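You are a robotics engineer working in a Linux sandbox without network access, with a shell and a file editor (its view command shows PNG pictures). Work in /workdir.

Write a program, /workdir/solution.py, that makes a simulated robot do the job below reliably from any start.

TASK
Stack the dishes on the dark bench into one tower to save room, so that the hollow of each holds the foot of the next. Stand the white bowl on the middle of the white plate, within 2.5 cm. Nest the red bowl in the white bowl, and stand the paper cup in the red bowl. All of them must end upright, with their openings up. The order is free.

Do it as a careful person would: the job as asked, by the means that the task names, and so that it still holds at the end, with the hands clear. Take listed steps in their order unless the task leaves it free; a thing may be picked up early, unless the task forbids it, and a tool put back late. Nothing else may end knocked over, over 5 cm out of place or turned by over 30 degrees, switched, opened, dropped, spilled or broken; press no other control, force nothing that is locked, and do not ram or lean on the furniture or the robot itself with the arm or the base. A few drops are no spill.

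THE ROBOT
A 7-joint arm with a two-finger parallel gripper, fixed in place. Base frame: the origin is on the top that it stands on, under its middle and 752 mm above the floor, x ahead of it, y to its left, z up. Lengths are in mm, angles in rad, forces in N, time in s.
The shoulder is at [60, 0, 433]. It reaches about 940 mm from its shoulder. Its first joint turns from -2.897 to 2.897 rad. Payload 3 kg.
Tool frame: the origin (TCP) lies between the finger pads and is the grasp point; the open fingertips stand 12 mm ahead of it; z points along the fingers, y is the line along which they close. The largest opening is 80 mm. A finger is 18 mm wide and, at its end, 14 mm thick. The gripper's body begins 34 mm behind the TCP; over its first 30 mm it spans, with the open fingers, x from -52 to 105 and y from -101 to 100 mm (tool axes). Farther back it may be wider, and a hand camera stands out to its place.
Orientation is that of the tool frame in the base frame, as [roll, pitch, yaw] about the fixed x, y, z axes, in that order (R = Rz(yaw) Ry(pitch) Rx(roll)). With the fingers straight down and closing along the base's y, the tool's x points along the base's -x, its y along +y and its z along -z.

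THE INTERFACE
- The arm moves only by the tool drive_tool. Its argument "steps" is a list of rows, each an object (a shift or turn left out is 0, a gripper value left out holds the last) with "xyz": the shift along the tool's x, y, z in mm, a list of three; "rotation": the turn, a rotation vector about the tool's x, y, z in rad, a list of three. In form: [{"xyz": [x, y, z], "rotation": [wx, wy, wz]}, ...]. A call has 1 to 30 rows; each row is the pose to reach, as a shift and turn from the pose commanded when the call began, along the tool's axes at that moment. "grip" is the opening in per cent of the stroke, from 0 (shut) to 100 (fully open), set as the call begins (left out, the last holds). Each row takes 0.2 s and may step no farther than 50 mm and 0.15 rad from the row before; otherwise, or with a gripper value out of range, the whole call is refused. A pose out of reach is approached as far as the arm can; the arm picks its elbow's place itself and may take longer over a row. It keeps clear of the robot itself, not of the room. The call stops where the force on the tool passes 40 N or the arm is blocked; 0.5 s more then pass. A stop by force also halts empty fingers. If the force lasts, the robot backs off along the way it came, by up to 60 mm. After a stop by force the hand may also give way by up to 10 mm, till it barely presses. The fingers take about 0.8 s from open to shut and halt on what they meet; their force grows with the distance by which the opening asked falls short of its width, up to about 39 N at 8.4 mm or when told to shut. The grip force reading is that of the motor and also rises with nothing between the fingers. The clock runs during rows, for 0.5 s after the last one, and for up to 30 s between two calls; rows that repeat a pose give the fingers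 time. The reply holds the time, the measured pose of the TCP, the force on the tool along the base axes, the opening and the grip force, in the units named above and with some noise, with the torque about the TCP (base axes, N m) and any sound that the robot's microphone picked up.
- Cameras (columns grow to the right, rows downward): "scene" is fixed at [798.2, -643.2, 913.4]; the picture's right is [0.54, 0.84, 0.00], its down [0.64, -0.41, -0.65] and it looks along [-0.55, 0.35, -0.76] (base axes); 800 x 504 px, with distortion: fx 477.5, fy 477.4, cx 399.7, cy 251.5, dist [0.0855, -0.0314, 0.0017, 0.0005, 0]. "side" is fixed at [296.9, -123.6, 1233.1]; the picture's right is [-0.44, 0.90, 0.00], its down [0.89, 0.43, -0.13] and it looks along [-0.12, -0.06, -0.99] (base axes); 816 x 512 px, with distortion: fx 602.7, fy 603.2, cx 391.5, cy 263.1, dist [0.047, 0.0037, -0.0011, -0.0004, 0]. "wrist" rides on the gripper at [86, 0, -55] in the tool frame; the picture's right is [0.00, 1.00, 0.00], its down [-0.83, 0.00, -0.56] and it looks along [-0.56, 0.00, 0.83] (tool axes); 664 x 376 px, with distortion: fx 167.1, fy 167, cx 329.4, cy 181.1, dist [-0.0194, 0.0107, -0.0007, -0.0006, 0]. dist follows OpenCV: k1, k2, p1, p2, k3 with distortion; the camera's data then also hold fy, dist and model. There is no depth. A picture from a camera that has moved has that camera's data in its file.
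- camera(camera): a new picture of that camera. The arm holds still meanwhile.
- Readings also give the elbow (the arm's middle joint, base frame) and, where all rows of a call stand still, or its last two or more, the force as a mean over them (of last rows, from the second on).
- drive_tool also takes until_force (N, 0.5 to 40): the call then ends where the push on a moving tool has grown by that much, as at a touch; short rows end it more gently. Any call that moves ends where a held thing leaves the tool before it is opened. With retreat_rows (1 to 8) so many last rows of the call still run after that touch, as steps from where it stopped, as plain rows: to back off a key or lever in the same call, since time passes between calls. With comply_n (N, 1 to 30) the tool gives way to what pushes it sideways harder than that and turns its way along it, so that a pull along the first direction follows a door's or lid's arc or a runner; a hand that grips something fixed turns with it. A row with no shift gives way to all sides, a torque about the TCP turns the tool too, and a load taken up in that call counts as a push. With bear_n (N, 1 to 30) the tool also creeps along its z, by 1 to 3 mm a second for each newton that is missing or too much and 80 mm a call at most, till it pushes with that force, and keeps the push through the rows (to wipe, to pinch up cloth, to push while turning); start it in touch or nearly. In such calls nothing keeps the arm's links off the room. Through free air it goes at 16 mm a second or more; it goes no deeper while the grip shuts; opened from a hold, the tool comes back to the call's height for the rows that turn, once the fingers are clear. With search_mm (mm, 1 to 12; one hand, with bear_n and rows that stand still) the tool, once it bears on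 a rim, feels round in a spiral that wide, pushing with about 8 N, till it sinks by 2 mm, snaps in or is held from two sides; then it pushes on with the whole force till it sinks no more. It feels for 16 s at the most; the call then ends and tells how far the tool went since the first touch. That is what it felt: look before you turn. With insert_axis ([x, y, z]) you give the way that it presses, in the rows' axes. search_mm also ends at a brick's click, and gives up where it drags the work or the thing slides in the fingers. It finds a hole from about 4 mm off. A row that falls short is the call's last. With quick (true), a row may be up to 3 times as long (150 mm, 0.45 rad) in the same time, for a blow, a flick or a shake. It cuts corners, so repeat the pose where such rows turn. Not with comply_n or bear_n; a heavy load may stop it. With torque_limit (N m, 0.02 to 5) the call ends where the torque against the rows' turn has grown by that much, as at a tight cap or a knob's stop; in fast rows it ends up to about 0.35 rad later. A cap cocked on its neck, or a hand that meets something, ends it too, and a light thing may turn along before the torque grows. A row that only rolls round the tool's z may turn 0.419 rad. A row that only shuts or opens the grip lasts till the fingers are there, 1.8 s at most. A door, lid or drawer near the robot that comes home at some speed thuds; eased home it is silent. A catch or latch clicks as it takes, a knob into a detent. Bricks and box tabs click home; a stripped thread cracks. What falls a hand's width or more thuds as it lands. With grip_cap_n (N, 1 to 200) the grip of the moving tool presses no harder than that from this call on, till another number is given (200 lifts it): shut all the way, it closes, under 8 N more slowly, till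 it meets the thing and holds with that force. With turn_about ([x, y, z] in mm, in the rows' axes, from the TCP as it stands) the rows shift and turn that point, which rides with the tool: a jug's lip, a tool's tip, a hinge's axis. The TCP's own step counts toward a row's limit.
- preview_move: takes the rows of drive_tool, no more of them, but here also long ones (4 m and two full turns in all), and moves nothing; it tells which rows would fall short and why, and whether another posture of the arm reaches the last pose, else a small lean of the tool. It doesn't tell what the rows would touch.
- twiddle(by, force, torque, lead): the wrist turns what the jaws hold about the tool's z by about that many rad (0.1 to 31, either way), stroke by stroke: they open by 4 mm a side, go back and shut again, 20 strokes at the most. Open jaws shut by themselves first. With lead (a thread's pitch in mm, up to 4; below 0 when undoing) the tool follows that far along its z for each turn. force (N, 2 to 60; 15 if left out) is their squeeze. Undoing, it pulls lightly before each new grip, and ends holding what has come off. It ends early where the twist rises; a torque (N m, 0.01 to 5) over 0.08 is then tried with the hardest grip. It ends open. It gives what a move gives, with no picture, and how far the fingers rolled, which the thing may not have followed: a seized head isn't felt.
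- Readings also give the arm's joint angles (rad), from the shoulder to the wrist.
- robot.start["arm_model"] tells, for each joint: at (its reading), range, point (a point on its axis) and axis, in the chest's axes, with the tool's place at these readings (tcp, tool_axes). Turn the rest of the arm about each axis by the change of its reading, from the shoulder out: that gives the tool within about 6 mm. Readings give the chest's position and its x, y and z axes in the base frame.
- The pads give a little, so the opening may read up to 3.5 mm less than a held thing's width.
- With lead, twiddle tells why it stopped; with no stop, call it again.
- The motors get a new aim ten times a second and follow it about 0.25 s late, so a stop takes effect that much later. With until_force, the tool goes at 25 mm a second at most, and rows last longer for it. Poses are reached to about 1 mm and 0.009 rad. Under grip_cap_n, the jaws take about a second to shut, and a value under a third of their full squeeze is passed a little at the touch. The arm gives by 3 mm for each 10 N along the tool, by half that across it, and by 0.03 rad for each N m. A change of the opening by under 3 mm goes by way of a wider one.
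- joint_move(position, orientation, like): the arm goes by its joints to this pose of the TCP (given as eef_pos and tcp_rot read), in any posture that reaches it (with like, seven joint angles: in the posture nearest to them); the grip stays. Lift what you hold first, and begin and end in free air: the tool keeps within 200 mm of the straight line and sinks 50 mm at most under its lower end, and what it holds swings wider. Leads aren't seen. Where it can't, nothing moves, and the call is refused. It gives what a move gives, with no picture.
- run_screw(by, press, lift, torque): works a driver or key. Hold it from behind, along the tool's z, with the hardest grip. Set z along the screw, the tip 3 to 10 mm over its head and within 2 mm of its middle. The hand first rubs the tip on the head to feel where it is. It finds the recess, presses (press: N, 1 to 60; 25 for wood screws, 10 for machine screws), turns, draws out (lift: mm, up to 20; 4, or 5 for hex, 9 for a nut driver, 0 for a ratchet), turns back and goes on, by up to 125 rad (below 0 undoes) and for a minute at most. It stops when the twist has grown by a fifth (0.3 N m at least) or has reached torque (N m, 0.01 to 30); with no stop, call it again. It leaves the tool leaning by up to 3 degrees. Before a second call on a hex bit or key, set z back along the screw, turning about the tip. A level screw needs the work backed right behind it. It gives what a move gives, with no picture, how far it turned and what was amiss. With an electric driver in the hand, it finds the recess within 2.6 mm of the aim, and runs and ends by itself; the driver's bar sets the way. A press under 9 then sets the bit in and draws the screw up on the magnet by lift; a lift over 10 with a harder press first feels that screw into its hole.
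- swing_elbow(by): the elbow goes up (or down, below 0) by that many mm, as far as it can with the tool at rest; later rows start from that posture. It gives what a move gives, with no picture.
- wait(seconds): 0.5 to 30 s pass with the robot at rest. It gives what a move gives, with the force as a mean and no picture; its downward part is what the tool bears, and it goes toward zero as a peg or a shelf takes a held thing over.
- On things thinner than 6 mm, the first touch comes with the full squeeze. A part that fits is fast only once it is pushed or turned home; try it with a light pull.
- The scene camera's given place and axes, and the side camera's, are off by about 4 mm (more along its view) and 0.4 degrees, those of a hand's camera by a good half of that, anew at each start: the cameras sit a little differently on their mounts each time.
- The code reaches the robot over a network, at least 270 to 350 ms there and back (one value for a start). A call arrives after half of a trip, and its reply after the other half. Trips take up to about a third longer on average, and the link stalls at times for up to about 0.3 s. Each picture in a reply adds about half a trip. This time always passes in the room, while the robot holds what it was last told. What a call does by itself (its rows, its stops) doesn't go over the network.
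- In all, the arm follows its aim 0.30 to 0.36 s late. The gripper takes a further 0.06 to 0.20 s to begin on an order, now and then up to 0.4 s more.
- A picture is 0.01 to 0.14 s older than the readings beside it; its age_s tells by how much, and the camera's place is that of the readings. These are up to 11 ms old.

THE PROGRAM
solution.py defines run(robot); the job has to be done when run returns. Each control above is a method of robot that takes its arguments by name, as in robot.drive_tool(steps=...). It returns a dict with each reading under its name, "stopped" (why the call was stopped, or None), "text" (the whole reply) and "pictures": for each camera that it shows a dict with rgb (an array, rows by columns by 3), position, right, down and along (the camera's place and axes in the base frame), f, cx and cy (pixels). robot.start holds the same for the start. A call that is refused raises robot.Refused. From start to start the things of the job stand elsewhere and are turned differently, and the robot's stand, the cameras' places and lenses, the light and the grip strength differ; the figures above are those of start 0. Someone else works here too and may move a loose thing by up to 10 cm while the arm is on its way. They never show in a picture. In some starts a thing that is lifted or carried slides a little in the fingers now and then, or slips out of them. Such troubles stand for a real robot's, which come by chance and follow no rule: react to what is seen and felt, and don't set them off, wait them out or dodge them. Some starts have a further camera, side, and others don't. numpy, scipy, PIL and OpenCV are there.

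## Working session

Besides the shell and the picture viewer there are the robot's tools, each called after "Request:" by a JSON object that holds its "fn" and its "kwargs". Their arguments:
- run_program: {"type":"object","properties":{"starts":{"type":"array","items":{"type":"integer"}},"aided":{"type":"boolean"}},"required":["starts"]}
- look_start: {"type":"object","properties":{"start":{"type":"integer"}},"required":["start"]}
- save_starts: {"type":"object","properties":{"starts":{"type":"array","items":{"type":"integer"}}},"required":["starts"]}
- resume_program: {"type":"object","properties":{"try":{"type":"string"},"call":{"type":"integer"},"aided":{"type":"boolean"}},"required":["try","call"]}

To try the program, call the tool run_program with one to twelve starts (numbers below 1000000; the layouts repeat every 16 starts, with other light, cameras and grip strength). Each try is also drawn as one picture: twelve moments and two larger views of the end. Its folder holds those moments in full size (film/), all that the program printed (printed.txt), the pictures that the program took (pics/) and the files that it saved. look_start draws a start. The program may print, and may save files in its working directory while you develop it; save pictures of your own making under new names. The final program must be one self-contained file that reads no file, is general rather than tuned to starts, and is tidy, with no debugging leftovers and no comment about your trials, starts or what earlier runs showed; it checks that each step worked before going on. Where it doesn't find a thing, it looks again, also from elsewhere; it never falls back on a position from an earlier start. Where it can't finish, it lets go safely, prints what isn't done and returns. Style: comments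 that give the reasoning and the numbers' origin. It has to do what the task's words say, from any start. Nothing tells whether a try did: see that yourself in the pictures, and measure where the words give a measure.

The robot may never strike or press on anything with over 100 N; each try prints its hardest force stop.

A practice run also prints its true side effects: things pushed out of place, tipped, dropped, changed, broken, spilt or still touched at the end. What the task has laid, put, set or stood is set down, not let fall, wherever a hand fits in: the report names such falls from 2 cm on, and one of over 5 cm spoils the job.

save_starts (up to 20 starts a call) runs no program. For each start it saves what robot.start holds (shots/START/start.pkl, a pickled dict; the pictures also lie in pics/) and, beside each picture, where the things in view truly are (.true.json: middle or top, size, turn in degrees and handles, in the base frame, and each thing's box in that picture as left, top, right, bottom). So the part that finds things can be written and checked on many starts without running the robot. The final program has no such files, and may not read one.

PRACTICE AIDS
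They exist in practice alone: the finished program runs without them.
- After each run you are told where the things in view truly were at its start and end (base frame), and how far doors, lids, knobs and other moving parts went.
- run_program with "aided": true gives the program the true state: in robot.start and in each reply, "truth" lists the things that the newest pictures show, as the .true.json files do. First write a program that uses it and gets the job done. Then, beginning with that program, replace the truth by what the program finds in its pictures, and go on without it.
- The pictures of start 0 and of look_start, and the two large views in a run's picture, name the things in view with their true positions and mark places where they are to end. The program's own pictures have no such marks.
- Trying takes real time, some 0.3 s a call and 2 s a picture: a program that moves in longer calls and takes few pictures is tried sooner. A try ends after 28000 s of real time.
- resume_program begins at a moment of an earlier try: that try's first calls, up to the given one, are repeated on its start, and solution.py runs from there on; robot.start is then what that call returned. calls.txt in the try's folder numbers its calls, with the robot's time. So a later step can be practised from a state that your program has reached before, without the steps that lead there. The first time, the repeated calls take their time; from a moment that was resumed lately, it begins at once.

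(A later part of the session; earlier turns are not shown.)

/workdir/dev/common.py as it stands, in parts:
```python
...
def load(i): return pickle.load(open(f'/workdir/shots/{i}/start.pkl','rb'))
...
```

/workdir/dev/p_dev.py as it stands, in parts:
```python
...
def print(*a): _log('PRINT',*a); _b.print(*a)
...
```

```bash
cd /workdir; sed -n 135,166p runs/017_start202/log.txt | cut -c1-230; echo; sed -n 40,66p runs/017_start203/log.txt | cut -c1-230; echo; for s in 39 45 47; do grep -B6 -A3 "slipped out" runs/009_start$s/log.txt | cut -c1-250; echo; done; python3 -c "
import pickle;s=pickle.load(open('shots/0/start.pkl','rb'));print(s['arm_model']['range'], s.keys())"
```

```text
   SEE paper cup foot [120.6, -271.7, 0.0] tilt 0.4 m 0.81 err [-0.8, 0.4, -0.0] tt 0
70 advance.pinch 143.9 [141.7, -306.3, 94.1] F [-0.7, 0.6, -0.4] T [0.0, -0.03, -0.01] w 48.1 0.1 [-1.29, 0.38, -0.01, 2.7, 0.76, 0.37, 0.53]  
71 advance.pinch.grip 145.9 [141.6, -306.2, 94.3] F [0.28, 0.13, 0.48] T [0.05, 0.05, 0.0] w 4.2 38.1 [-1.28, 0.38, -0.01, 2.7, 0.76, 0.37, 0.53]  
   HOLD paper cup foot [119.8, -271.5, -0.0] tilt 0.0 m 0.81 err [-1.2, 0.5, -0.0] tt 0 
72 carry.carry 150.3 [335.3, -45.6, 225.9] F [0.0, 0.1, -0.8] T [0.0, 0.0, 0.01] w 2.7 38.1 [-0.61, -0.25, 0.4, 2.93, 0.48, 0.74, 0.77]  
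PRINT DROP paper cup 45
73 carry.grip 152.0 [335.3, -45.8, 226.0] F [-0.15, 0.05, 0.1] T [0.02, 0.02, -0.02] w 32.0 0.1 [-0.61, -0.25, 0.4, 2.93, 0.48, 0.74, 0.77]  
74 carry.grip 153.6 [335.3, -45.8, 226.0] F [0.08, -0.01, -0.04] T [0.02, 0.01, 0.0] w 0.1 29.7 [-0.61, -0.25, 0.4, 2.93, 0.48, 0.74, 0.77]  
PRINT Setback: the paper cup slipped out of the fingers.
75 let_go.release.grip 155.2 [335.2, -45.7, 227.0] F [0.18, 0.14, 0.02] T [0.02, 0.0, 0.03] w 24.0 0.0 [-0.61, -0.26, 0.4, 2.93, 0.48, 0.75, 0.77]  
76 let_go.release.withdraw 156.8 [343.5, -58.4, 268.1] F [-1.2, 0.6, -0.6] T [0.02, 0.01, -0.01] w 24.0 0.1 [-0.63, -0.37, 0.36, 2.88, 0.42, 0.91, 0.79]  
77 let_go.release.withdraw 158.2 [345.9, -58.5, 319.3] F [-0.8, 0.0, -0.3] T [-0.02, 0.0, -0.01] w 48.0 0.0 [-0.62, -0.51, 0.33, 2.83, 0.39, 1.1, 0.82]  
78 PIC scene
79 PIC side
80 PIC wrist
   best paper cup foot [220.7, -13.4, 19.8] tilt 8.1 m 0.59 err [-21.4, 4.8, -24.7] tt 37 [0.3, 0.59, 0.41, 0.3, 0.29, 0.27]
   best paper cup foot [259.7, -26.4, 31.2] tilt 33.2 m 0.79 err [-14.3, 0.1, -21.9] tt 37 [0.59, 0.53, 0.76, 0.65, 0.79, 0.73]
   best paper cup foot [259.7, -26.4, 31.2] tilt 33.2 m 0.79 err [-14.3, 0.1, -21.9] tt 37 [0.79]
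   best paper cup foot [259.7, -26.4, 31.2] tilt 33.2 m 0.79 err [-14.3, 0.1, -21.9] tt 37 [0.79, 0.34, 0.29, 0.34, 0.29, 0.35]
   best paper cup foot [259.7, -26.4, 31.2] tilt 33.2 m 0.79 err [-14.3, 0.1, -21.9] tt 37 [0.79, 0.4, 0.51, 0.38, 0.54, 0.56]
   best paper cup foot [259.7, -26.4, 31.2] tilt 33.2 m 0.79 err [-14.3, 0.1, -21.9] tt 37 [0.79, 0.0, 0.0, 0.0, 0.0, 0.0]
   best paper cup foot [259.7, -26.4, 31.2] tilt 33.2 m 0.79 err [-14.3, 0.1, -21.9] tt 37 [0.79]
   SEE paper cup foot [259.7, -26.4, 31.2] tilt 33.2 m 0.79 err [-14.3, 0.1, -21.9] tt 37
81 advance.approach.travel 172.3 [338.8, 50.9, 319.3] F [-0.1, 0.2, -0.1] T [0.03, -0.02, -0.02] w 48.0 0.1 [-0.04, -0.53, 0.34, 2.85, -0.02, 1.06, -1.26]  
82 advance.approach.travel 176.6 [268.1, 75.4, 268.2] F [-1.2, -0.4, -0.3] T [0.02, 0.03, 0.02] w 48.0 0.0 [1.4, -1.03, -1.04, 3.03, -1.06, 1.45, -1.0]  ["out of reach, approached as far as the arm can: row 9 (row 9: the arm would
83 advance.approach.travel.raise_elbow 177.8 [268.1, 75.5, 268.2] F [-0.4, -0.7, -0.1] T [-0.02, 0.02, 0.0] w 48.0 0.0 [1.41, -1.04, -1.05, 3.03, -1.07, 1.46, -1.0]  
84 PIC wrist
   best paper cup foot [261.4, -29.4, 37.8] tilt 33.2 m 0.76 err [-12.5, -2.6, -15.3] tt 37 [0.75, 0.76, 0.72, 0.64, 0.74, 0.07]
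   SEE paper cup foot [261.4, -29.4, 37.8] tilt 33.2 m 0.76 err [-12.5, -2.6, -15.3] tt 37
85 advance.approach 180.3 [268.1, 75.5, 268.2] F [0.3, 1.0, -0.2] T [-0.04, -0.02, 0.0] w 48.0 0.0 [1.41, -1.04, -1.05, 3.03, -1.07, 1.46, -1.0]  ["out of reach, approached as far as the arm can: row 1 (row 1: the arm would meet t
86 PIC wrist
   best paper cup foot [275.3, -26.0, 55.6] tilt 36.7 m 0.80 err [-1.2, 1.8, 0.5] tt 37 [0.74, 0.74, 0.8, 0.74, 0.24, 0.2]

16 carry.grip 34.4 [377.5, 184.5, 114.5] F [-0.05, -0.18, 0.12] T [-0.01, -0.02, 0.0] w 0.0 29.8 [1.56, 0.68, -0.83, 2.86, -0.25, -0.43, -0.99]  
PRINT Setback: the white bowl slipped out of the fingers.
17 let_go.release.grip 36.0 [377.5, 184.5, 114.4] F [-0.02, 0.01, 0.02] T [-0.03, 0.01, 0.02] w 23.9 0.1 [1.56, 0.68, -0.83, 2.86, -0.25, -0.43, -0.99]  
18 let_go.release.withdraw 37.7 [358.3, 188.7, 154.2] F [-0.2, -0.5, 0.4] T [0.02, -0.01, 0.03] w 23.9 0.2 [1.8, 0.51, -1.02, 2.96, -0.2, -0.31, -1.06]  
19 let_go.release.withdraw 39.2 [359.2, 188.6, 203.2] F [0.1, -0.2, 1.4] T [0.0, -0.01, -0.01] w 48.0 0.0 [2.26, 0.37, -1.5, 3.01, -0.12, -0.13, -1.2]  
20 PIC scene
21 PIC side
22 PIC wrist
   best white bowl foot [433.4, 217.2, 5.0] tilt 0.0 m 0.61 err [4.4, -0.8, 0.0] tt 0 [0.6, 0.6, 0.58, 0.61, 0.45, 0.16]
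   best white bowl foot [433.4, 217.2, 5.0] tilt 0.0 m 0.61 err [4.4, -0.8, 0.0] tt 0 [0.61, 0.23, 0.38, 0.19, 0.46, 0.6]
   best white bowl foot [433.4, 217.2, 5.0] tilt 0.0 m 0.61 err [4.4, -0.8, 0.0] tt 0 [0.61]
   best white bowl foot [433.4, 217.2, 5.0] tilt 0.0 m 0.61 err [4.4, -0.8, 0.0] tt 0 [0.61, 0.58, 0.26, 0.58, 0.46, 0.12]
   best white bowl foot [432.6, 217.6, 0.0] tilt 0.0 m 0.72 err [3.6, -0.4, -5.0] tt 0 [0.61, 0.72, 0.22, 0.72, 0.0, 0.2]
   best white bowl foot [432.6, 217.6, 0.0] tilt 0.0 m 0.72 err [3.6, -0.4, -5.0] tt 0 [0.72, 0.21, 0.37, 0.23, 0.1, 0.2]
   best white bowl foot [432.6, 217.6, 0.0] tilt 0.0 m 0.72 err [3.6, -0.4, -5.0] tt 0 [0.72]
23 survey.travel 47.8 [319.4, 239.9, 267.8] F [0.2, 0.2, -0.3] T [-0.02, 0.0, 0.03] w 48.0 0.2 [2.86, 0.73, -1.79, 2.84, 0.78, 0.67, -1.37]  ["out of reach, approached as far as the arm can: row 7 (row 7: the arm would meet the ro
24 survey.travel.raise_elbow 52.6 [319.0, 240.2, 268.0] F [-0.1, 0.1, 0.0] T [0.01, 0.03, 0.04] w 48.0 0.0 [0.8, -0.27, -0.0, 2.87, -0.49, 0.56, -0.48]  
25 PIC scene
26 PIC side
27 PIC wrist
   best white bowl foot [436.0, 218.9, -3.2] tilt 2.4 m 0.66 err [6.7, -0.5, -8.2] tt 0 [0.61, 0.61, 0.6, 0.66, 0.19, 0.14]
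   best white bowl foot [436.0, 218.9, -3.2] tilt 2.4 m 0.66 err [6.7, -0.5, -8.2] tt 0 [0.66, 0.34, 0.6, 0.33, 0.61, 0.52]
   best white bowl foot [436.0, 218.9, -3.2] tilt 2.4 m 0.66 err [6.7, -0.5, -8.2] tt 0 [0.66]
   best white bowl foot [432.7, 217.1, 0.0] tilt 0.0 m 0.72 err [3.7, -0.9, -5.0] tt 0 [0.66, 0.21, 0.16, 0.22, 0.72, 0.14]
   best white bowl foot [432.5, 217.6, 0.0] tilt 0.0 m 0.72 err [3.5, -0.4, -5.0] tt 0 [0.72, 0.72, 0.0, 0.24, 0.36, 0.19]
   best white bowl foot [432.5, 217.6, 0.0] tilt 0.0 m 0.72 err [3.5, -0.4, -5.0] tt 0 [0.72, 0.2, 0.21, 0.23, 0.22, 0.1]
   best white bowl foot [432.6, 217.6, 0.0] tilt 0.0 m 0.72 err [3.6, -0.4, -5.0] tt 0 [0.72, 0.72]

148 PIC wrist
   SEE paper cup foot [235.1, -593.1, 0.0] tilt 0.3 m 0.96 err [-0.7, -0.9, -0.0] tt 0
149 pick 306.7 [222.9, -630.0, 92.7] F [-0.3, -0.5, -0.2] T [-0.04, 0.0, -0.05] w 48.4 0.1 [-1.38, 0.88, 0.06, 1.64, 0.03, 0.74, -1.09]  
150 pick.grip 308.7 [223.5, -630.2, 93.2] F [0.1, -0.14, 0.33] T [0.09, 0.0, 0.02] w 4.2 23.1 [-1.38, 0.88, 0.06, 1.64, 0.03, 0.74, -1.08]  
   HOLD paper cup foot [235.5, -592.7, -0.0] tilt 0.0 m 0.96 err [-0.5, -0.7, -0.0] tt 0 
151 carry 311.4 [339.2, -543.0, 143.2] F [1.2, 0.2, 0.1] T [-0.05, 0.09, 0.0] w 0.1 17.2 [-1.24, 0.68, 0.14, 1.87, -0.04, 0.72, -1.04] stopped in row 9: the held thing left the tool; the commanded pose is  
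PRINT Setback: the paper cup slipped out of the fingers.
152 let_go.release.grip 312.9 [337.1, -544.6, 142.5] F [-0.07, -0.01, -0.15] T [0.01, 0.01, 0.02] w 23.9 0.0 [-1.24, 0.68, 0.13, 1.86, -0.04, 0.72, -1.03]  
153 let_go.release.withdraw 314.7 [336.3, -550.7, 187.8] F [-0.4, -0.1, 0.3] T [0.01, 0.0, 0.02] w 23.9 0.1 [-1.25, 0.6, 0.14, 1.86, -0.02, 0.8, -1.04]  
154 let_go.release.withdraw 316.1 [337.5, -550.7, 236.8] F [0.8, 0.7, -1.0] T [0.0, -0.04, 0.0] w 48.0 0.0 [-1.25, 0.51, 0.14, 1.86, -0.01, 0.89, -1.04]  

23 PIC wrist
   SEE red bowl foot [54.8, 312.7, 0.0] tilt 0.9 m 0.87 err [2.2, 1.0, -0.0] tt 0
24 pick 50.7 [81.7, 380.8, 54.5] F [0.2, 0.5, 0.8] T [0.01, -0.01, 0.04] w 48.0 0.0 [1.44, 0.58, 0.06, 2.48, 0.13, 0.38, -1.43]  
25 pick.grip 52.7 [81.5, 380.5, 54.5] F [-0.36, -0.53, 0.43] T [0.02, -0.04, 0.0] w 9.6 42.9 [1.44, 0.58, 0.06, 2.48, 0.13, 0.38, -1.42]  
   HOLD red bowl foot [55.7, 313.4, -0.0] tilt 0.0 m 0.87 err [2.7, 1.4, -0.0] tt 0 
26 carry 55.2 [109.4, 329.2, 187.9] F [0.9, 0.7, 0.6] T [-0.07, -0.02, 0.0] w 0.1 33.0 [1.37, 0.05, 0.03, 2.74, 0.13, 0.64, -1.42] stopped in row 8: the held thing left the tool; the commanded pose is  
PRINT Setback: the red bowl slipped out of the fingers.
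27 let_go.release.grip 56.8 [107.6, 329.8, 187.9] F [-0.15, -0.09, 0.07] T [0.01, 0.0, -0.03] w 24.0 0.1 [1.38, 0.05, 0.03, 2.74, 0.13, 0.64, -1.42]  
28 let_go.release.withdraw 58.4 [114.9, 341.4, 230.8] F [0.3, 0.8, -0.4] T [-0.01, 0.0, 0.01] w 24.0 0.1 [1.36, -0.06, 0.03, 2.7, 0.11, 0.78, -1.41]  
29 let_go.release.withdraw 59.7 [115.4, 342.8, 282.2] F [0.2, -0.6, -0.3] T [0.02, 0.03, 0.0] w 47.9 0.1 [1.35, -0.19, 0.04, 2.67, 0.1, 0.95, -1.4]  
--
36 PIC wrist
   SEE red bowl foot [41.5, 288.8, 0.0] tilt 0.6 m 0.86 err [0.8, 1.6, -0.0] tt 0
37 pick 72.3 [-2.4, 343.8, 55.2] F [0.5, 0.0, 0.0] T [-0.01, 0.0, -0.03] w 47.9 0.2 [1.7, 0.55, 0.02, 2.56, -0.54, 0.33, -1.58]  
38 pick.grip 73.9 [-2.3, 343.5, 55.1] F [-0.37, -0.56, 0.22] T [0.02, -0.06, -0.05] w 11.2 43.0 [1.7, 0.55, 0.02, 2.57, -0.55, 0.33, -1.57]  
   HOLD red bowl foot [42.0, 288.3, -0.0] tilt 0.0 m 0.86 err [1.0, 1.3, -0.0] tt 0 
39 carry 76.7 [75.7, 319.5, 191.4] F [0.0, -0.4, 0.2] T [0.0, -0.02, -0.01] w 0.1 31.4 [1.39, 0.01, 0.16, 2.79, -0.23, 0.62, -1.83] stopped in row 10: the held thing left the tool; the commanded pose is ['heard: crash']
PRINT Setback: the red bowl slipped out of the fingers.
40 let_go.release.grip 78.3 [73.9, 319.1, 191.4] F [-0.12, 0.01, 0.2] T [-0.01, -0.01, 0.01] w 24.0 0.0 [1.4, 0.01, 0.17, 2.79, -0.23, 0.62, -1.83]  
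41 let_go.release.withdraw 79.9 [68.6, 331.3, 235.3] F [-0.5, 0.5, -0.4] T [0.02, 0.01, -0.01] w 24.0 0.2 [1.41, -0.12, 0.18, 2.76, -0.15, 0.77, -1.89]  
42 let_go.release.withdraw 81.3 [69.6, 331.2, 284.2] F [0.8, 1.0, 0.7] T [-0.01, 0.0, 0.0] w 48.0 0.1 [1.42, -0.26, 0.18, 2.74, -0.1, 0.93, -1.94]  

27 PIC wrist
   SEE red bowl foot [100.9, 371.7, 0.0] tilt 0.5 m 0.80 err [-0.8, -0.3, -0.0] tt 0
28 pick 57.0 [84.2, 440.8, 53.4] F [-0.3, 0.0, 0.1] T [-0.01, 0.03, -0.02] w 47.5 0.1 [1.55, 0.65, -0.02, 2.29, -0.16, 0.5, 1.43]  
29 pick.grip 58.6 [84.4, 440.6, 53.3] F [0.37, 0.09, 0.09] T [0.0, 0.05, 0.12] w 10.0 21.2 [1.54, 0.65, -0.02, 2.29, -0.16, 0.5, 1.42]  
   HOLD red bowl foot [101.5, 371.7, -0.0] tilt 0.0 m 0.80 err [-0.5, -0.3, -0.0] tt 0 
30 carry 64.5 [424.4, -66.9, 164.3] F [0.0, 0.2, -0.6] T [0.01, 0.03, 0.0] w 0.2 16.9 [0.61, 0.28, -0.7, 2.61, 0.19, 0.62, 1.17] stopped in row 24: the held thing left the tool; the commanded pose is 
PRINT Setback: the red bowl slipped out of the fingers.
31 let_go.release.grip 66.1 [424.3, -66.5, 164.2] F [0.23, 0.03, -0.18] T [-0.01, -0.01, -0.01] w 24.1 0.0 [0.61, 0.28, -0.7, 2.61, 0.19, 0.62, 1.17]  
32 let_go.release.withdraw 67.8 [438.0, -63.5, 208.4] F [0.9, 0.1, -0.4] T [0.01, 0.01, -0.01] w 24.1 0.0 [0.66, 0.14, -0.78, 2.58, 0.04, 0.75, 1.28]  
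33 let_go.release.withdraw 69.2 [437.2, -64.7, 257.4] F [-0.4, 0.6, 0.5] T [0.0, -0.02, -0.03] w 47.9 0.1 [0.66, -0.04, -0.81, 2.57, -0.14, 0.89, 1.41]  
--
69 PIC wrist
   SEE red bowl foot [360.5, -19.5, 28.9] tilt 3.4 m 0.87 err [-0.2, -3.5, 1.8] tt 3
70 pick 127.6 [421.4, 19.7, 80.5] F [-0.2, 0.1, 0.9] T [0.0, 0.04, 0.01] w 47.9 0.0 [0.28, 0.48, -0.17, 2.56, -0.28, 0.41, -1.73]  
71 pick.grip 129.2 [421.4, 20.3, 80.0] F [0.15, 1.56, 0.46] T [0.05, -0.13, -0.17] w 12.2 20.8 [0.28, 0.48, -0.17, 2.57, -0.28, 0.41, -1.73]  
   HOLD red bowl foot [360.5, -19.5, 28.9] tilt 3.4 m 0.87 err [-0.2, -3.5, 1.8] tt 3 
72 carry 131.8 [426.2, -48.2, 163.0] F [0.2, 0.3, -0.4] T [0.01, 0.01, 0.0] w 0.2 16.7 [0.13, 0.21, -0.22, 2.63, -0.18, 0.59, -1.88] stopped in row 7: the held thing left the tool; the commanded pose is  
PRINT Setback: the red bowl slipped out of the fingers.
73 let_go.release.grip 133.1 [426.3, -47.8, 163.0] F [-0.1, 0.16, 0.04] T [0.01, -0.02, 0.02] w 23.9 0.0 [0.13, 0.21, -0.22, 2.63, -0.18, 0.59, -1.88]  
74 let_go.release.withdraw 134.7 [436.9, -41.5, 206.8] F [0.2, 0.5, 0.3] T [-0.02, 0.02, -0.01] w 23.9 0.1 [0.14, 0.09, -0.21, 2.61, -0.18, 0.72, -1.87]  
75 let_go.release.withdraw 136.1 [438.3, -41.7, 256.6] F [0.1, 0.7, -0.2] T [0.0, 0.0, 0.0] w 48.0 0.0 [0.14, -0.04, -0.2, 2.59, -0.19, 0.87, -1.88]  

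[[-2.86234, 2.86234], [-1.72788, 1.72788], [-2.86234, 2.86234], [0.10472, 3.03687], [-2.86234, 2.86234], [-0.57596, 3.12414], [-3.64774, 2.07694]] dict_keys(['stopped', 'text', 'clock', 'eef_pos', 'tcp_rot', 'wrist_force', 'wrist_torque', 'width', 'grasp_force', 'joint angles', 'elbow', 'chest position', 'chest axes', 'pictures', 'arm_model'])
```

```bash
cd /workdir; grep -c "out of reach" runs/01[56]*/log.txt | grep -v ":0"; grep -h -B1 "raise_elbow" runs/01[56]*/log.txt | cut -c1-200; grep -l "swing_elbow" runs/*/calls.txt dev/*.py | head; sed -n 1,24p runs/017_start203/calls.txt | cut -c1-150
```

```text
runs/015_start108/log.txt:5
5 advance.approach.travel 14.8 [77.8, 454.6, 154.5] F [0.6, -0.6, 0.0] T [0.01, 0.03, 0.01] w 47.9 0.1 [0.74, 0.54, 0.74, 2.3, -0.48, 0.8, -1.11]  
6 advance.approach.travel.raise_elbow 17.2 [78.3, 455.1, 154.9] F [0.4, 0.7, 0.4] T [-0.02, 0.01, -0.01] w 47.9 0.1 [1.51, 0.39, 0.01, 2.32, 0.05, 0.72, -1.5]  
--
21 advance.approach.travel 46.1 [491.3, -392.2, 152.6] F [0.2, 0.4, 0.3] T [0.0, -0.01, -0.04] w 48.6 0.0 [-0.12, 0.83, -0.7, 1.79, 0.62, 1.09, -1.82]  
22 advance.approach.travel.raise_elbow 48.5 [491.4, -392.3, 153.0] F [0.2, 0.4, 0.4] T [0.04, -0.02, 0.0] w 48.6 0.0 [-0.74, 0.66, -0.0, 1.82, 0.04, 0.96, -1.47]  
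--
19 advance.approach.travel 40.2 [185.8, -358.3, 157.5] F [-0.3, 0.3, -0.1] T [-0.02, 0.0, 0.0] w 48.2 0.1 [-0.26, 0.43, -0.92, 2.55, 0.79, 0.76, -1.64]  
20 advance.approach.travel.raise_elbow 43.0 [186.0, -358.2, 157.9] F [-0.6, -0.7, 0.5] T [-0.03, -0.02, -0.04] w 48.2 0.1 [-1.23, 0.24, -0.03, 2.6, 0.3, 0.59, -1.29]  
--
35 advance.approach.travel 72.8 [343.9, 311.5, 200.7] F [-0.6, -0.9, 0.0] T [-0.01, 0.0, -0.02] w 48.0 0.0 [0.04, 0.2, 0.74, 2.58, -0.15, 0.54, -0.99]  
36 advance.approach.travel.raise_elbow 75.3 [343.7, 311.2, 200.8] F [0.8, 0.0, 0.5] T [-0.01, -0.02, 0.01] w 48.0 0.0 [0.81, 0.14, 0.01, 2.58, 0.12, 0.53, -1.18]  
--
34 advance.approach.travel 73.7 [203.4, -552.0, 200.3] F [-0.9, 0.6, -0.7] T [0.0, 0.01, 0.02] w 48.6 0.0 [-0.74, 0.48, -0.55, 2.19, 0.66, 0.49, 0.68]  
35 advance.approach.travel.raise_elbow 75.9 [203.9, -552.3, 200.1] F [-0.5, -1.1, -0.4] T [0.02, -0.02, -0.01] w 48.6 0.0 [-1.34, 0.4, 0.03, 2.23, 0.12, 0.39, 1.05]  
--
38 advance.approach.travel 75.3 [87.1, -474.0, 200.4] F [-0.2, -0.2, 0.3] T [0.01, 0.01, -0.03] w 48.2 0.1 [-0.87, 0.32, -0.61, 2.38, 0.31, 0.65, -1.82]  
39 advance.approach.travel.raise_elbow 77.5 [86.8, -474.2, 200.5] F [-0.4, 0.1, 0.2] T [-0.01, 0.0, 0.01] w 48.2 0.1 [-1.48, 0.26, -0.03, 2.39, 0.01, 0.62, -1.61]  
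--
19 advance.approach.travel 39.3 [461.8, -370.8, 155.7] F [1.1, -0.3, 0.1] T [-0.01, 0.04, -0.01] w 48.3 0.0 [-0.23, 0.66, -0.54, 1.96, 0.42, 0.95, 1.32]  
20 advance.approach.travel.raise_elbow 41.3 [462.1, -370.9, 156.2] F [0.4, 0.6, -0.6] T [0.01, 0.0, -0.02] w 48.3 0.0 [-0.74, 0.58, -0.01, 1.98, 0.01, 0.89, 1.58]  
--
19 advance.approach.travel 38.2 [423.3, -125.1, 156.0] F [0.7, 0.2, -0.1] T [-0.03, -0.03, -0.04] w 48.1 0.0 [2.09, -0.3, -2.52, 2.61, 0.0, 0.52, -0.93]  
20 advance.approach.travel.raise_elbow 43.6 [423.4, -125.4, 156.0] F [-0.3, -0.1, 0.0] T [0.0, -0.01, 0.01] w 48.1 0.1 [-0.36, 0.24, -0.01, 2.59, 0.36, 0.56, -1.18]  
--
35 advance.approach.travel 73.5 [351.3, 477.6, 200.7] F [-0.1, -0.4, 0.2] T [0.0, -0.02, 0.03] w 48.5 0.1 [0.55, 0.48, 0.46, 2.1, -0.2, 0.71, -0.75]  
36 advance.approach.travel.raise_elbow 75.5 [351.1, 477.9, 200.5] F [-0.1, -0.2, 0.3] T [0.01, 0.0, 0.01] w 48.5 0.1 [0.97, 0.44, 0.04, 2.11, 0.09, 0.7, -0.96]  
--
4 advance.approach.travel 12.8 [195.6, 630.5, 153.7] F [-1.5, -0.9, -0.2] T [-0.01, 0.01, -0.04] w 48.3 0.1 [1.04, 0.87, 0.45, 1.55, -0.58, 1.12, 1.28]  
5 advance.approach.travel.raise_elbow 14.8 [195.6, 630.1, 154.1] F [0.8, 0.2, 0.5] T [-0.02, -0.01, 0.01] w 48.3 0.1 [1.39, 0.8, 0.01, 1.58, -0.21, 1.02, 1.08]  
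--
20 advance.approach.travel 43.6 [509.8, -60.2, 154.8] F [0.7, 0.4, 1.0] T [-0.02, -0.02, -0.02] w 48.1 0.1 [0.46, 0.45, -0.53, 2.34, 0.18, 0.71, 1.04]  
21 advance.approach.travel.raise_elbow 45.8 [510.0, -60.4, 154.8] F [0.0, 0.6, -0.2] T [0.0, 0.03, -0.03] w 48.1 0.1 [-0.1, 0.39, -0.01, 2.34, -0.18, 0.71, 1.3]  
--
36 advance.approach.travel 75.8 [183.6, -239.3, 204.8] F [-1.2, 0.4, -0.8] T [0.01, 0.01, 0.01] w 47.9 0.0 [-0.29, -0.38, -1.08, 3.03, -0.61, 0.5, -0.59]  
37 advance.approach.travel.raise_elbow 79.9 [183.7, -239.8, 204.4] F [-0.2, 0.1, -1.0] T [0.01, -0.02, 0.0] w 47.9 0.0 [-1.68, -0.28, 0.72, 3.03, 0.61, 0.49, -1.39]  
--
59 advance.approach.travel 118.5 [245.0, -207.8, 203.1] F [0.9, -0.4, -0.4] T [0.05, 0.01, 0.01] w 47.7 0.0 [-1.61, -0.3, 0.98, 3.01, 0.46, 0.47, -2.34]  
60 advance.approach.travel.raise_elbow 121.3 [245.4, -207.7, 203.6] F [-0.1, 0.6, 0.0] T [0.04, -0.02, 0.03] w 47.7 0.0 [-0.82, -0.2, -0.03, 3.03, -0.16, 0.43, -1.93]  
--
20 advance.approach.travel 43.6 [86.5, 403.1, 155.4] F [-0.5, -0.8, 0.4] T [0.0, -0.03, 0.03] w 47.6 0.2 [0.52, 0.48, 0.87, 2.48, -0.5, 0.71, -0.97]  
21 advance.approach.travel.raise_elbow 46.3 [86.5, 402.9, 154.9] F [-0.9, 0.7, 0.4] T [0.03, -0.02, -0.02] w 47.6 0.1 [1.48, 0.29, 0.01, 2.5, 0.11, 0.64, -1.41]  
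--
41 advance.approach.travel 86.3 [407.5, 152.1, 199.4] F [0.3, -0.1, 0.8] T [0.01, -0.01, -0.01] w 47.8 0.0 [0.86, 0.07, -0.44, 2.7, 0.05, 0.51, -1.62]  
42 advance.approach.travel.raise_elbow 88.5 [407.7, 152.2, 198.9] F [-0.4, -0.7, 0.9] T [-0.02, 0.0, 0.0] w 47.8 0.0 [0.39, 0.06, 0.03, 2.7, -0.02, 0.5, -1.58]  
--
24 advance.approach.travel 45.7 [539.3, 610.5, 155.1] F [-0.1, 0.5, 0.2] T [0.01, -0.03, 0.01] w 48.1 0.1 [0.56, 1.05, 0.47, 1.34, -0.84, 0.67, -0.66]  
25 advance.approach.travel.raise_elbow 47.6 [539.2, 610.5, 154.8] F [-0.2, 0.1, -0.2] T [0.0, 0.0, 0.01] w 48.1 0.1 [0.9, 0.97, 0.02, 1.38, -0.27, 0.54, -0.94]  
--
4 advance.approach.travel 11.6 [277.6, -439.7, 156.8] F [0.6, -0.1, -0.1] T [0.0, 0.0, -0.02] w 47.6 0.1 [-0.5, 0.52, -0.55, 2.23, 0.17, 0.73, 0.89]  
5 advance.approach.travel.raise_elbow 13.7 [277.7, -440.3, 157.1] F [-0.7, -0.4, -0.9] T [0.0, 0.02, -0.02] w 47.6 0.0 [-1.07, 0.44, -0.0, 2.22, -0.25, 0.74, 1.19]  
--
20 advance.approach.travel 44.1 [55.4, 471.7, 158.5] F [0.5, -0.5, -0.5] T [-0.01, 0.03, -0.03] w 48.5 0.0 [0.76, 0.61, 0.82, 2.24, -0.75, 0.91, 1.68]  
21 advance.approach.travel.raise_elbow 46.6 [54.9, 471.3, 159.0] F [-0.2, 0.0, 0.2] T [-0.02, 0.0, -0.05] w 48.5 0.0 [1.59, 0.4, 0.02, 2.29, -0.19, 0.73, 1.3]  
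--
36 advance.approach.travel 77.8 [440.2, 231.7, 203.4] F [0.4, 0.0, 0.2] T [0.0, -0.01, -0.02] w 48.4 0.2 [1.01, 0.21, -0.44, 2.49, 0.18, 0.6, 1.46]  
37 advance.approach.travel.raise_elbow 79.7 [440.2, 231.7, 203.0] F [1.8, 0.3, -0.2] T [-0.01, 0.01, 0.02] w 48.4 0.1 [0.55, 0.19, -0.01, 2.49, 0.02, 0.59, 1.58]  
--
4 advance.approach.travel 12.6 [360.4, 171.0, 153.7] F [-0.3, 0.1, -0.2] T [0.03, 0.0, -0.01] w 48.2 0.1 [-0.45, 0.34, 0.87, 2.65, -0.56, 0.65, -1.31]  
5 advance.approach.travel.raise_elbow 15.3 [360.5, 171.1, 153.2] F [-0.3, 0.0, -0.3] T [0.02, 0.01, 0.01] w 48.2 0.1 [0.49, 0.2, 0.03, 2.68, -0.11, 0.56, -1.64]  
--
35 advance.approach.travel 73.0 [105.6, -682.6, 199.8] F [-0.6, -0.1, -0.4] T [-0.01, 0.01, 0.02] w 48.4 0.1 [-1.04, 0.88, -0.59, 1.49, 0.52, 1.08, -1.87]  
36 advance.approach.travel.raise_elbow 75.1 [106.0, -682.9, 200.1] F [0.2, -0.6, -0.9] T [0.03, 0.0, 0.01] w 48.4 0.0 [-1.5, 0.77, -0.01, 1.51, 0.01, 1.0, -1.6]  
--
4 advance.approach.travel 11.1 [91.0, 389.6, 156.9] F [1.0, -0.4, -0.3] T [0.01, -0.03, -0.02] w 48.1 0.0 [1.07, 0.26, 0.42, 2.61, -0.85, 0.54, 1.04]  
5 advance.approach.travel.raise_elbow 12.9 [91.0, 389.3, 157.2] F [-0.5, 0.9, 0.4] T [-0.01, 0.05, 0.02] w 48.1 0.0 [1.52, 0.23, -0.0, 2.63, -0.68, 0.47, 0.93]  
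--
19 advance.approach.travel 40.5 [341.5, -566.6, 156.0] F [0.2, 0.2, -0.2] T [-0.03, 0.0, 0.01] w 48.2 0.1 [-0.54, 0.95, -0.76, 1.62, 0.9, 1.19, -1.29]  
20 advance.approach.travel.raise_elbow 42.9 [341.9, -566.5, 156.5] F [0.1, 0.2, -0.2] T [0.03, 0.01, 0.03] w 48.2 0.1 [-1.15, 0.74, -0.01, 1.68, 0.27, 0.95, -0.96]  
--
5 advance.approach.travel 16.4 [135.1, 444.9, 156.3] F [0.4, 0.0, 0.1] T [-0.02, -0.01, -0.01] w 48.0 0.1 [0.62, 0.5, 0.7, 2.34, -0.33, 0.72, -0.94]  
6 advance.approach.travel.raise_elbow 18.9 [135.1, 445.0, 156.4] F [-1.0, 0.1, 0.0] T [-0.02, -0.04, -0.01] w 48.0 0.1 [1.37, 0.38, 0.0, 2.35, 0.18, 0.7, -1.31]  
--
21 advance.approach.travel 50.4 [498.5, -394.5, 154.8] F [-0.8, -0.1, -0.4] T [-0.01, -0.03, -0.01] w 47.5 0.0 [-0.15, 0.83, -0.67, 1.76, 0.59, 1.1, -1.8]  
22 advance.approach.travel.raise_elbow 52.7 [498.9, -394.4, 155.0] F [-0.7, -0.1, 0.4] T [-0.01, 0.01, 0.01] w 47.5 0.2 [-0.74, 0.68, 0.0, 1.79, 0.04, 0.97, -1.47]  
--
4 advance.approach.travel 11.5 [489.4, 193.4, 156.0] F [0.1, 0.8, -1.0] T [-0.01, 0.0, -0.01] w 48.1 0.0 [-0.15, 0.48, 0.52, 2.27, -0.24, 0.76, -1.14]  
5 advance.approach.travel.raise_elbow 13.6 [488.9, 193.4, 156.0] F [0.7, -1.0, -0.5] T [0.0, 0.04, 0.0] w 48.1 0.2 [0.38, 0.42, 0.02, 2.27, 0.1, 0.74, -1.38]  
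--
20 advance.approach.travel 41.8 [351.1, -545.4, 154.2] F [0.1, 0.2, 0.2] T [-0.01, 0.02, 0.03] w 47.8 0.0 [-0.72, 0.81, -0.46, 1.65, 0.47, 1.09, -1.56]  
21 advance.approach.travel.raise_elbow 43.8 [351.1, -545.9, 154.1] F [0.4, 0.8, -0.4] T [-0.02, 0.0, 0.01] w 47.8 0.0 [-1.09, 0.75, -0.01, 1.66, 0.11, 1.02, -1.35]  
--
19 advance.approach.travel 41.5 [467.3, -366.5, 156.6] F [-0.1, 0.3, -0.6] T [0.03, 0.02, -0.04] w 47.3 0.1 [-0.17, 0.68, -0.58, 1.95, 0.44, 0.96, -1.89]  
20 advance.approach.travel.raise_elbow 43.7 [467.4, -366.1, 156.7] F [0.2, -0.2, 0.0] T [0.01, -0.03, -0.02] w 47.3 0.1 [-0.74, 0.58, 0.0, 1.97, -0.01, 0.89, -1.6]  
--
34 advance.approach.travel 70.4 [223.1, -245.9, 197.4] F [0.8, 0.1, -0.8] T [0.0, 0.04, -0.03] w 47.9 0.1 [-0.2, -0.12, -0.89, 2.88, 0.2, 0.6, 0.92]  
35 advance.approach.travel.raise_elbow 72.9 [223.0, -246.1, 197.5] F [0.3, -0.4, -0.2] T [-0.04, -0.01, -0.01] w 47.9 0.0 [-1.01, -0.08, -0.04, 2.88, 0.36, 0.62, 0.8]  
--
4 advance.approach.travel 11.9 [-19.2, -581.9, 153.3] F [0.0, 0.1, -0.6] T [0.03, 0.02, 0.01] w 48.2 0.0 [-1.13, 0.82, -0.67, 1.78, 0.65, 1.09, -1.68]  
5 advance.approach.travel.raise_elbow 14.2 [-19.5, -581.6, 153.4] F [0.5, -0.1, -0.6] T [0.0, 0.01, -0.01] w 48.2 0.1 [-1.71, 0.67, -0.02, 1.81, 0.12, 0.95, -1.37]  
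--
21 advance.approach.travel 46.7 [90.4, 399.6, 155.6] F [-0.1, -0.7, -0.1] T [0.01, 0.0, 0.02] w 48.0 0.0 [0.48, 0.49, 0.89, 2.49, -0.51, 0.71, -0.96]  
22 advance.approach.travel.raise_elbow 49.5 [90.7, 399.6, 156.1] F [-0.1, 0.2, 0.4] T [-0.01, 0.02, 0.01] w 48.0 0.1 [1.46, 0.29, 0.02, 2.51, 0.12, 0.64, -1.42]  
--
38 advance.approach.travel 84.7 [416.2, 163.4, 202.5] F [-0.1, 1.0, -0.2] T [-0.01, -0.02, -0.02] w 47.7 0.0 [1.11, 0.1, -0.65, 2.67, 0.12, 0.52, -1.68]  
39 advance.approach.travel.raise_elbow 87.1 [416.2, 163.8, 202.6] F [-0.1, -0.1, 0.4] T [-0.01, -0.02, 0.0] w 47.7 0.0 [0.51, 0.08, -0.07, 2.67, -0.0, 0.52, -1.59]  
--
19 advance.approach.travel 47.2 [39.7, 453.7, 157.2] F [-0.3, -1.5, 0.7] T [0.01, 0.0, 0.0] w 48.1 0.2 [1.06, 0.45, 0.56, 2.33, -0.59, 0.78, 1.45]  
20 advance.approach.travel.raise_elbow 49.5 [39.9, 453.6, 157.2] F [0.3, 0.2, -0.6] T [-0.01, -0.01, 0.05] w 48.1 0.1 [1.66, 0.37, -0.01, 2.35, -0.24, 0.68, 1.21]  
--
35 advance.approach.travel 82.5 [440.8, 206.1, 199.1] F [0.2, 1.0, 0.4] T [0.01, -0.02, -0.01] w 47.9 0.0 [1.08, 0.21, -0.55, 2.52, 0.21, 0.58, 1.43]  
36 advance.approach.travel.raise_elbow 84.8 [440.7, 206.4, 198.9] F [0.2, -0.4, 0.3] T [-0.01, -0.01, -0.06] w 47.9 0.1 [0.5, 0.18, -0.0, 2.53, 0.0, 0.57, 1.58]  
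--
4 advance.approach.travel 12.9 [360.5, 397.6, 155.2] F [-1.2, 0.2, 0.2] T [-0.03, 0.0, 0.01] w 47.9 0.0 [0.4, 0.55, 0.51, 2.15, -0.31, 0.83, -1.23]  
5 advance.approach.travel.raise_elbow 15.0 [360.9, 397.6, 154.8] F [-0.4, 1.1, 0.4] T [-0.01, 0.0, -0.04] w 47.9 0.0 [0.93, 0.48, -0.01, 2.16, 0.06, 0.81, -1.49]  
--
20 advance.approach.travel 43.1 [474.8, -364.4, 154.2] F [-0.2, -0.1, -0.2] T [-0.01, -0.02, 0.02] w 47.5 0.0 [-0.17, 0.7, -0.57, 1.93, 0.44, 0.96, -1.88]  
21 advance.approach.travel.raise_elbow 45.2 [475.1, -364.5, 154.5] F [-0.3, 0.5, -0.2] T [0.0, 0.01, -0.01] w 47.5 0.0 [-0.72, 0.59, -0.0, 1.95, -0.01, 0.9, -1.59]  
--
4 advance.approach.travel 10.6 [202.5, 620.3, 154.1] F [-0.3, 0.4, -0.3] T [-0.01, -0.02, 0.04] w 47.9 0.1 [0.94, 0.86, 0.54, 1.62, -0.71, 1.1, 1.2]  
5 advance.approach.travel.raise_elbow 12.7 [202.6, 620.3, 154.1] F [0.4, -0.8, 0.1] T [-0.04, 0.01, 0.0] w 47.9 0.0 [1.39, 0.76, 0.0, 1.66, -0.26, 0.96, 0.96]  
--
20 advance.approach.travel 42.1 [511.1, -34.4, 154.2] F [-0.3, -0.2, 0.8] T [0.02, -0.02, 0.01] w 48.4 0.0 [0.55, 0.44, -0.54, 2.36, 0.12, 0.66, 0.94]  
21 advance.approach.travel.raise_elbow 44.3 [511.1, -34.2, 153.8] F [0.0, 0.3, 0.5] T [0.0, -0.02, 0.02] w 48.4 0.1 [-0.03, 0.38, -0.01, 2.35, -0.26, 0.68, 1.21]  
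--
36 advance.approach.travel 74.6 [220.6, -238.5, 195.7] F [0.3, 0.8, 0.3] T [0.0, 0.01, 0.01] w 47.9 0.1 [-0.51, -0.1, -0.55, 2.9, 0.27, 0.6, 0.86]  
37 advance.approach.travel.raise_elbow 76.6 [220.8, -238.5, 195.8] F [-0.1, 0.5, 0.4] T [0.03, 0.01, -0.01] w 47.9 0.0 [-0.9, -0.09, -0.14, 2.9, 0.34, 0.61, 0.81]  
1 0.2 s camera
2 0.7 s camera
3 1.2 s camera
4 10.3 s drive_tool
5 10.6 s camera
6 12.3 s drive_tool
7 12.7 s camera
8 19.1 s drive_tool
9 19.4 s camera
10 21.2 s drive_tool
11 21.5 s camera
12 24.7 s drive_tool
13 26.6 s drive_tool
14 31.3 s drive_tool
15 32.7 s drive_tool
16 34.4 s drive_tool
17 36.0 s drive_tool
18 37.7 s drive_tool
19 39.2 s drive_tool
20 39.5 s camera
21 40.0 s camera
22 40.5 s camera
23 47.8 s drive_tool
24 52.6 s joint_move
```

```bash
cd /workdir; grep -n "out of reach" runs/015_start108/log.txt | cut -c1-330; grep -l "\[2.09, -0.3, -2.52" runs/01[56]*/log.txt
cat > solution.py <<'E'
def run(robot):
    r=robot.start
    print(r['clock'],r['joint angles'],r['elbow'],r['eef_pos'])
    for by in (300,100):
        r=robot.swing_elbow(by=by)
        print(r['clock'],r['joint angles'],r['elbow'],r['eef_pos'],r['tcp_rot'],r['stopped'],r['text'][:300])
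E
```

```text
88:43 advance.carry 90.0 [187.1, -226.8, 140.7] F [0.7, 0.2, 1.0] T [-0.01, 0.0, 0.05] w 3.1 25.0 [-2.03, 0.16, 0.76, 3.03, -0.41, 0.12, -0.72]  ["out of reach, approached as far as the arm can: row 3 (row 3: the arm would meet the robot's body; short by 21.0 mm and 0.0 rad)"]
93:45 advance.carry 91.8 [187.2, -226.9, 140.7] F [0.1, -0.5, 0.2] T [0.0, 0.03, 0.0] w 3.1 24.7 [-2.03, 0.16, 0.76, 3.03, -0.41, 0.12, -0.72]  ["out of reach, approached as far as the arm can: row 1 (row 1: the arm would meet the robot's body; short by 12.0 mm and 0.0 rad)"]
98:47 advance.carry 93.8 [187.2, -226.9, 140.7] F [-0.4, 0.2, -0.6] T [0.0, 0.03, 0.0] w 3.1 25.1 [-2.03, 0.16, 0.76, 3.03, -0.41, 0.12, -0.72]  ["out of reach, approached as far as the arm can: row 1 (row 1: the arm would meet the robot's body; short by 11.0 mm and 0.0 rad)"]
103:49 advance.carry 95.7 [187.2, -226.8, 140.7] F [0.0, 0.2, 0.5] T [0.01, 0.02, 0.0] w 3.1 25.1 [-2.03, 0.16, 0.76, 3.03, -0.41, 0.12, -0.72]  ["out of reach, approached as far as the arm can: row 1 (row 1: the arm would meet the robot's body; short by 12.0 mm and 0.0 rad)"]
109:51 let_go.carry 97.6 [187.2, -226.8, 140.7] F [-0.4, 0.1, 0.4] T [-0.01, -0.02, 0.0] w 3.1 25.1 [-2.03, 0.16, 0.76, 3.03, -0.41, 0.12, -0.72]  ["out of reach, approached as far as the arm can: row 1 (row 1: the arm would meet the robot's body; short by 13.0 mm and 0.0 rad)"]
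runs/015_start107/log.txt
```

Request:
{"fn": "resume_program", "kwargs": {"try": "017_start203", "call": 19, "aided": true}}

```text
start 203: the program ran to its end; ended at 41 s after 2 calls; force stops 0; side effects: baste bowl was dropped, not set down; basting bowl was let fall 5 cm into its place; picture: runs/018_start203/film.png
truly, at the start (base frame, mm): basting bowl middle [876.0, 212.0, 34.0], turned 54.0 degrees; serving plate middle [432.0, 222.0, 13.0], turned 87.0 degrees; dip bowl middle [372.0, -40.0, 34.0], turned 15.0 degrees; paper cup middle [293.0, 462.0, 56.0], turned 176.0 degrees
truly, at the end (base frame, mm): basting bowl middle [427.0, 218.0, 39.0], turned 44.0 degrees; serving plate middle [432.0, 222.0, 13.0], turned 87.0 degrees; dip bowl middle [372.0, -40.0, 34.0], turned 15.0 degrees; paper cup middle [293.0, 462.0, 56.0], turned 176.0 degrees
38.2 [2.257, 0.368, -1.48, 3.007, -0.091, -0.129, -1.222] [47.6, 145.9, 723.1] [359.6, 188.8, 202.6]
39.5 [2.258, 0.37, -1.48, 3.007, -0.089, -0.129, -1.22] [45.1, 145.6, 725.8] [359.8, 188.7, 202.8] [-2.831, -0.288, -1.051] None clock: 39.5
eef_pos: [359.8, 188.7, 202.8]
tcp_rot: [-2.831, -0.288, -1.051]
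wrist_force: [0.5, -0.3, -1.4]
wrist_torque: [0.0, 0.0, 0.01]
width: 48.1
grasp_force: 0.0
joint angles: [2.258, 0.37, -1.48, 3.007, -0.089, -0.129, -1.22]
elbow: [45.1, 145.6, 725.8]
out of reach, approached as far as the 
40.8 [2.258, 0.37, -1.48, 3.007, -0.089, -0.129, -1.22] [45.1, 145.6, 725.8] [359.8, 188.7, 202.8] [-2.831, -0.288, -1.051] None clock: 40.8
eef_pos: [359.8, 188.7, 202.8]
tcp_rot: [-2.831, -0.288, -1.051]
wrist_force: [-0.4, 0.3, 0.7]
wrist_torque: [0.0, 0.0, -0.01]
width: 48.1
grasp_force: 0.0
joint angles: [2.258, 0.37, -1.48, 3.007, -0.089, -0.129, -1.22]
elbow: [45.1, 145.6, 725.8]
out of reach, approached as far as the
```

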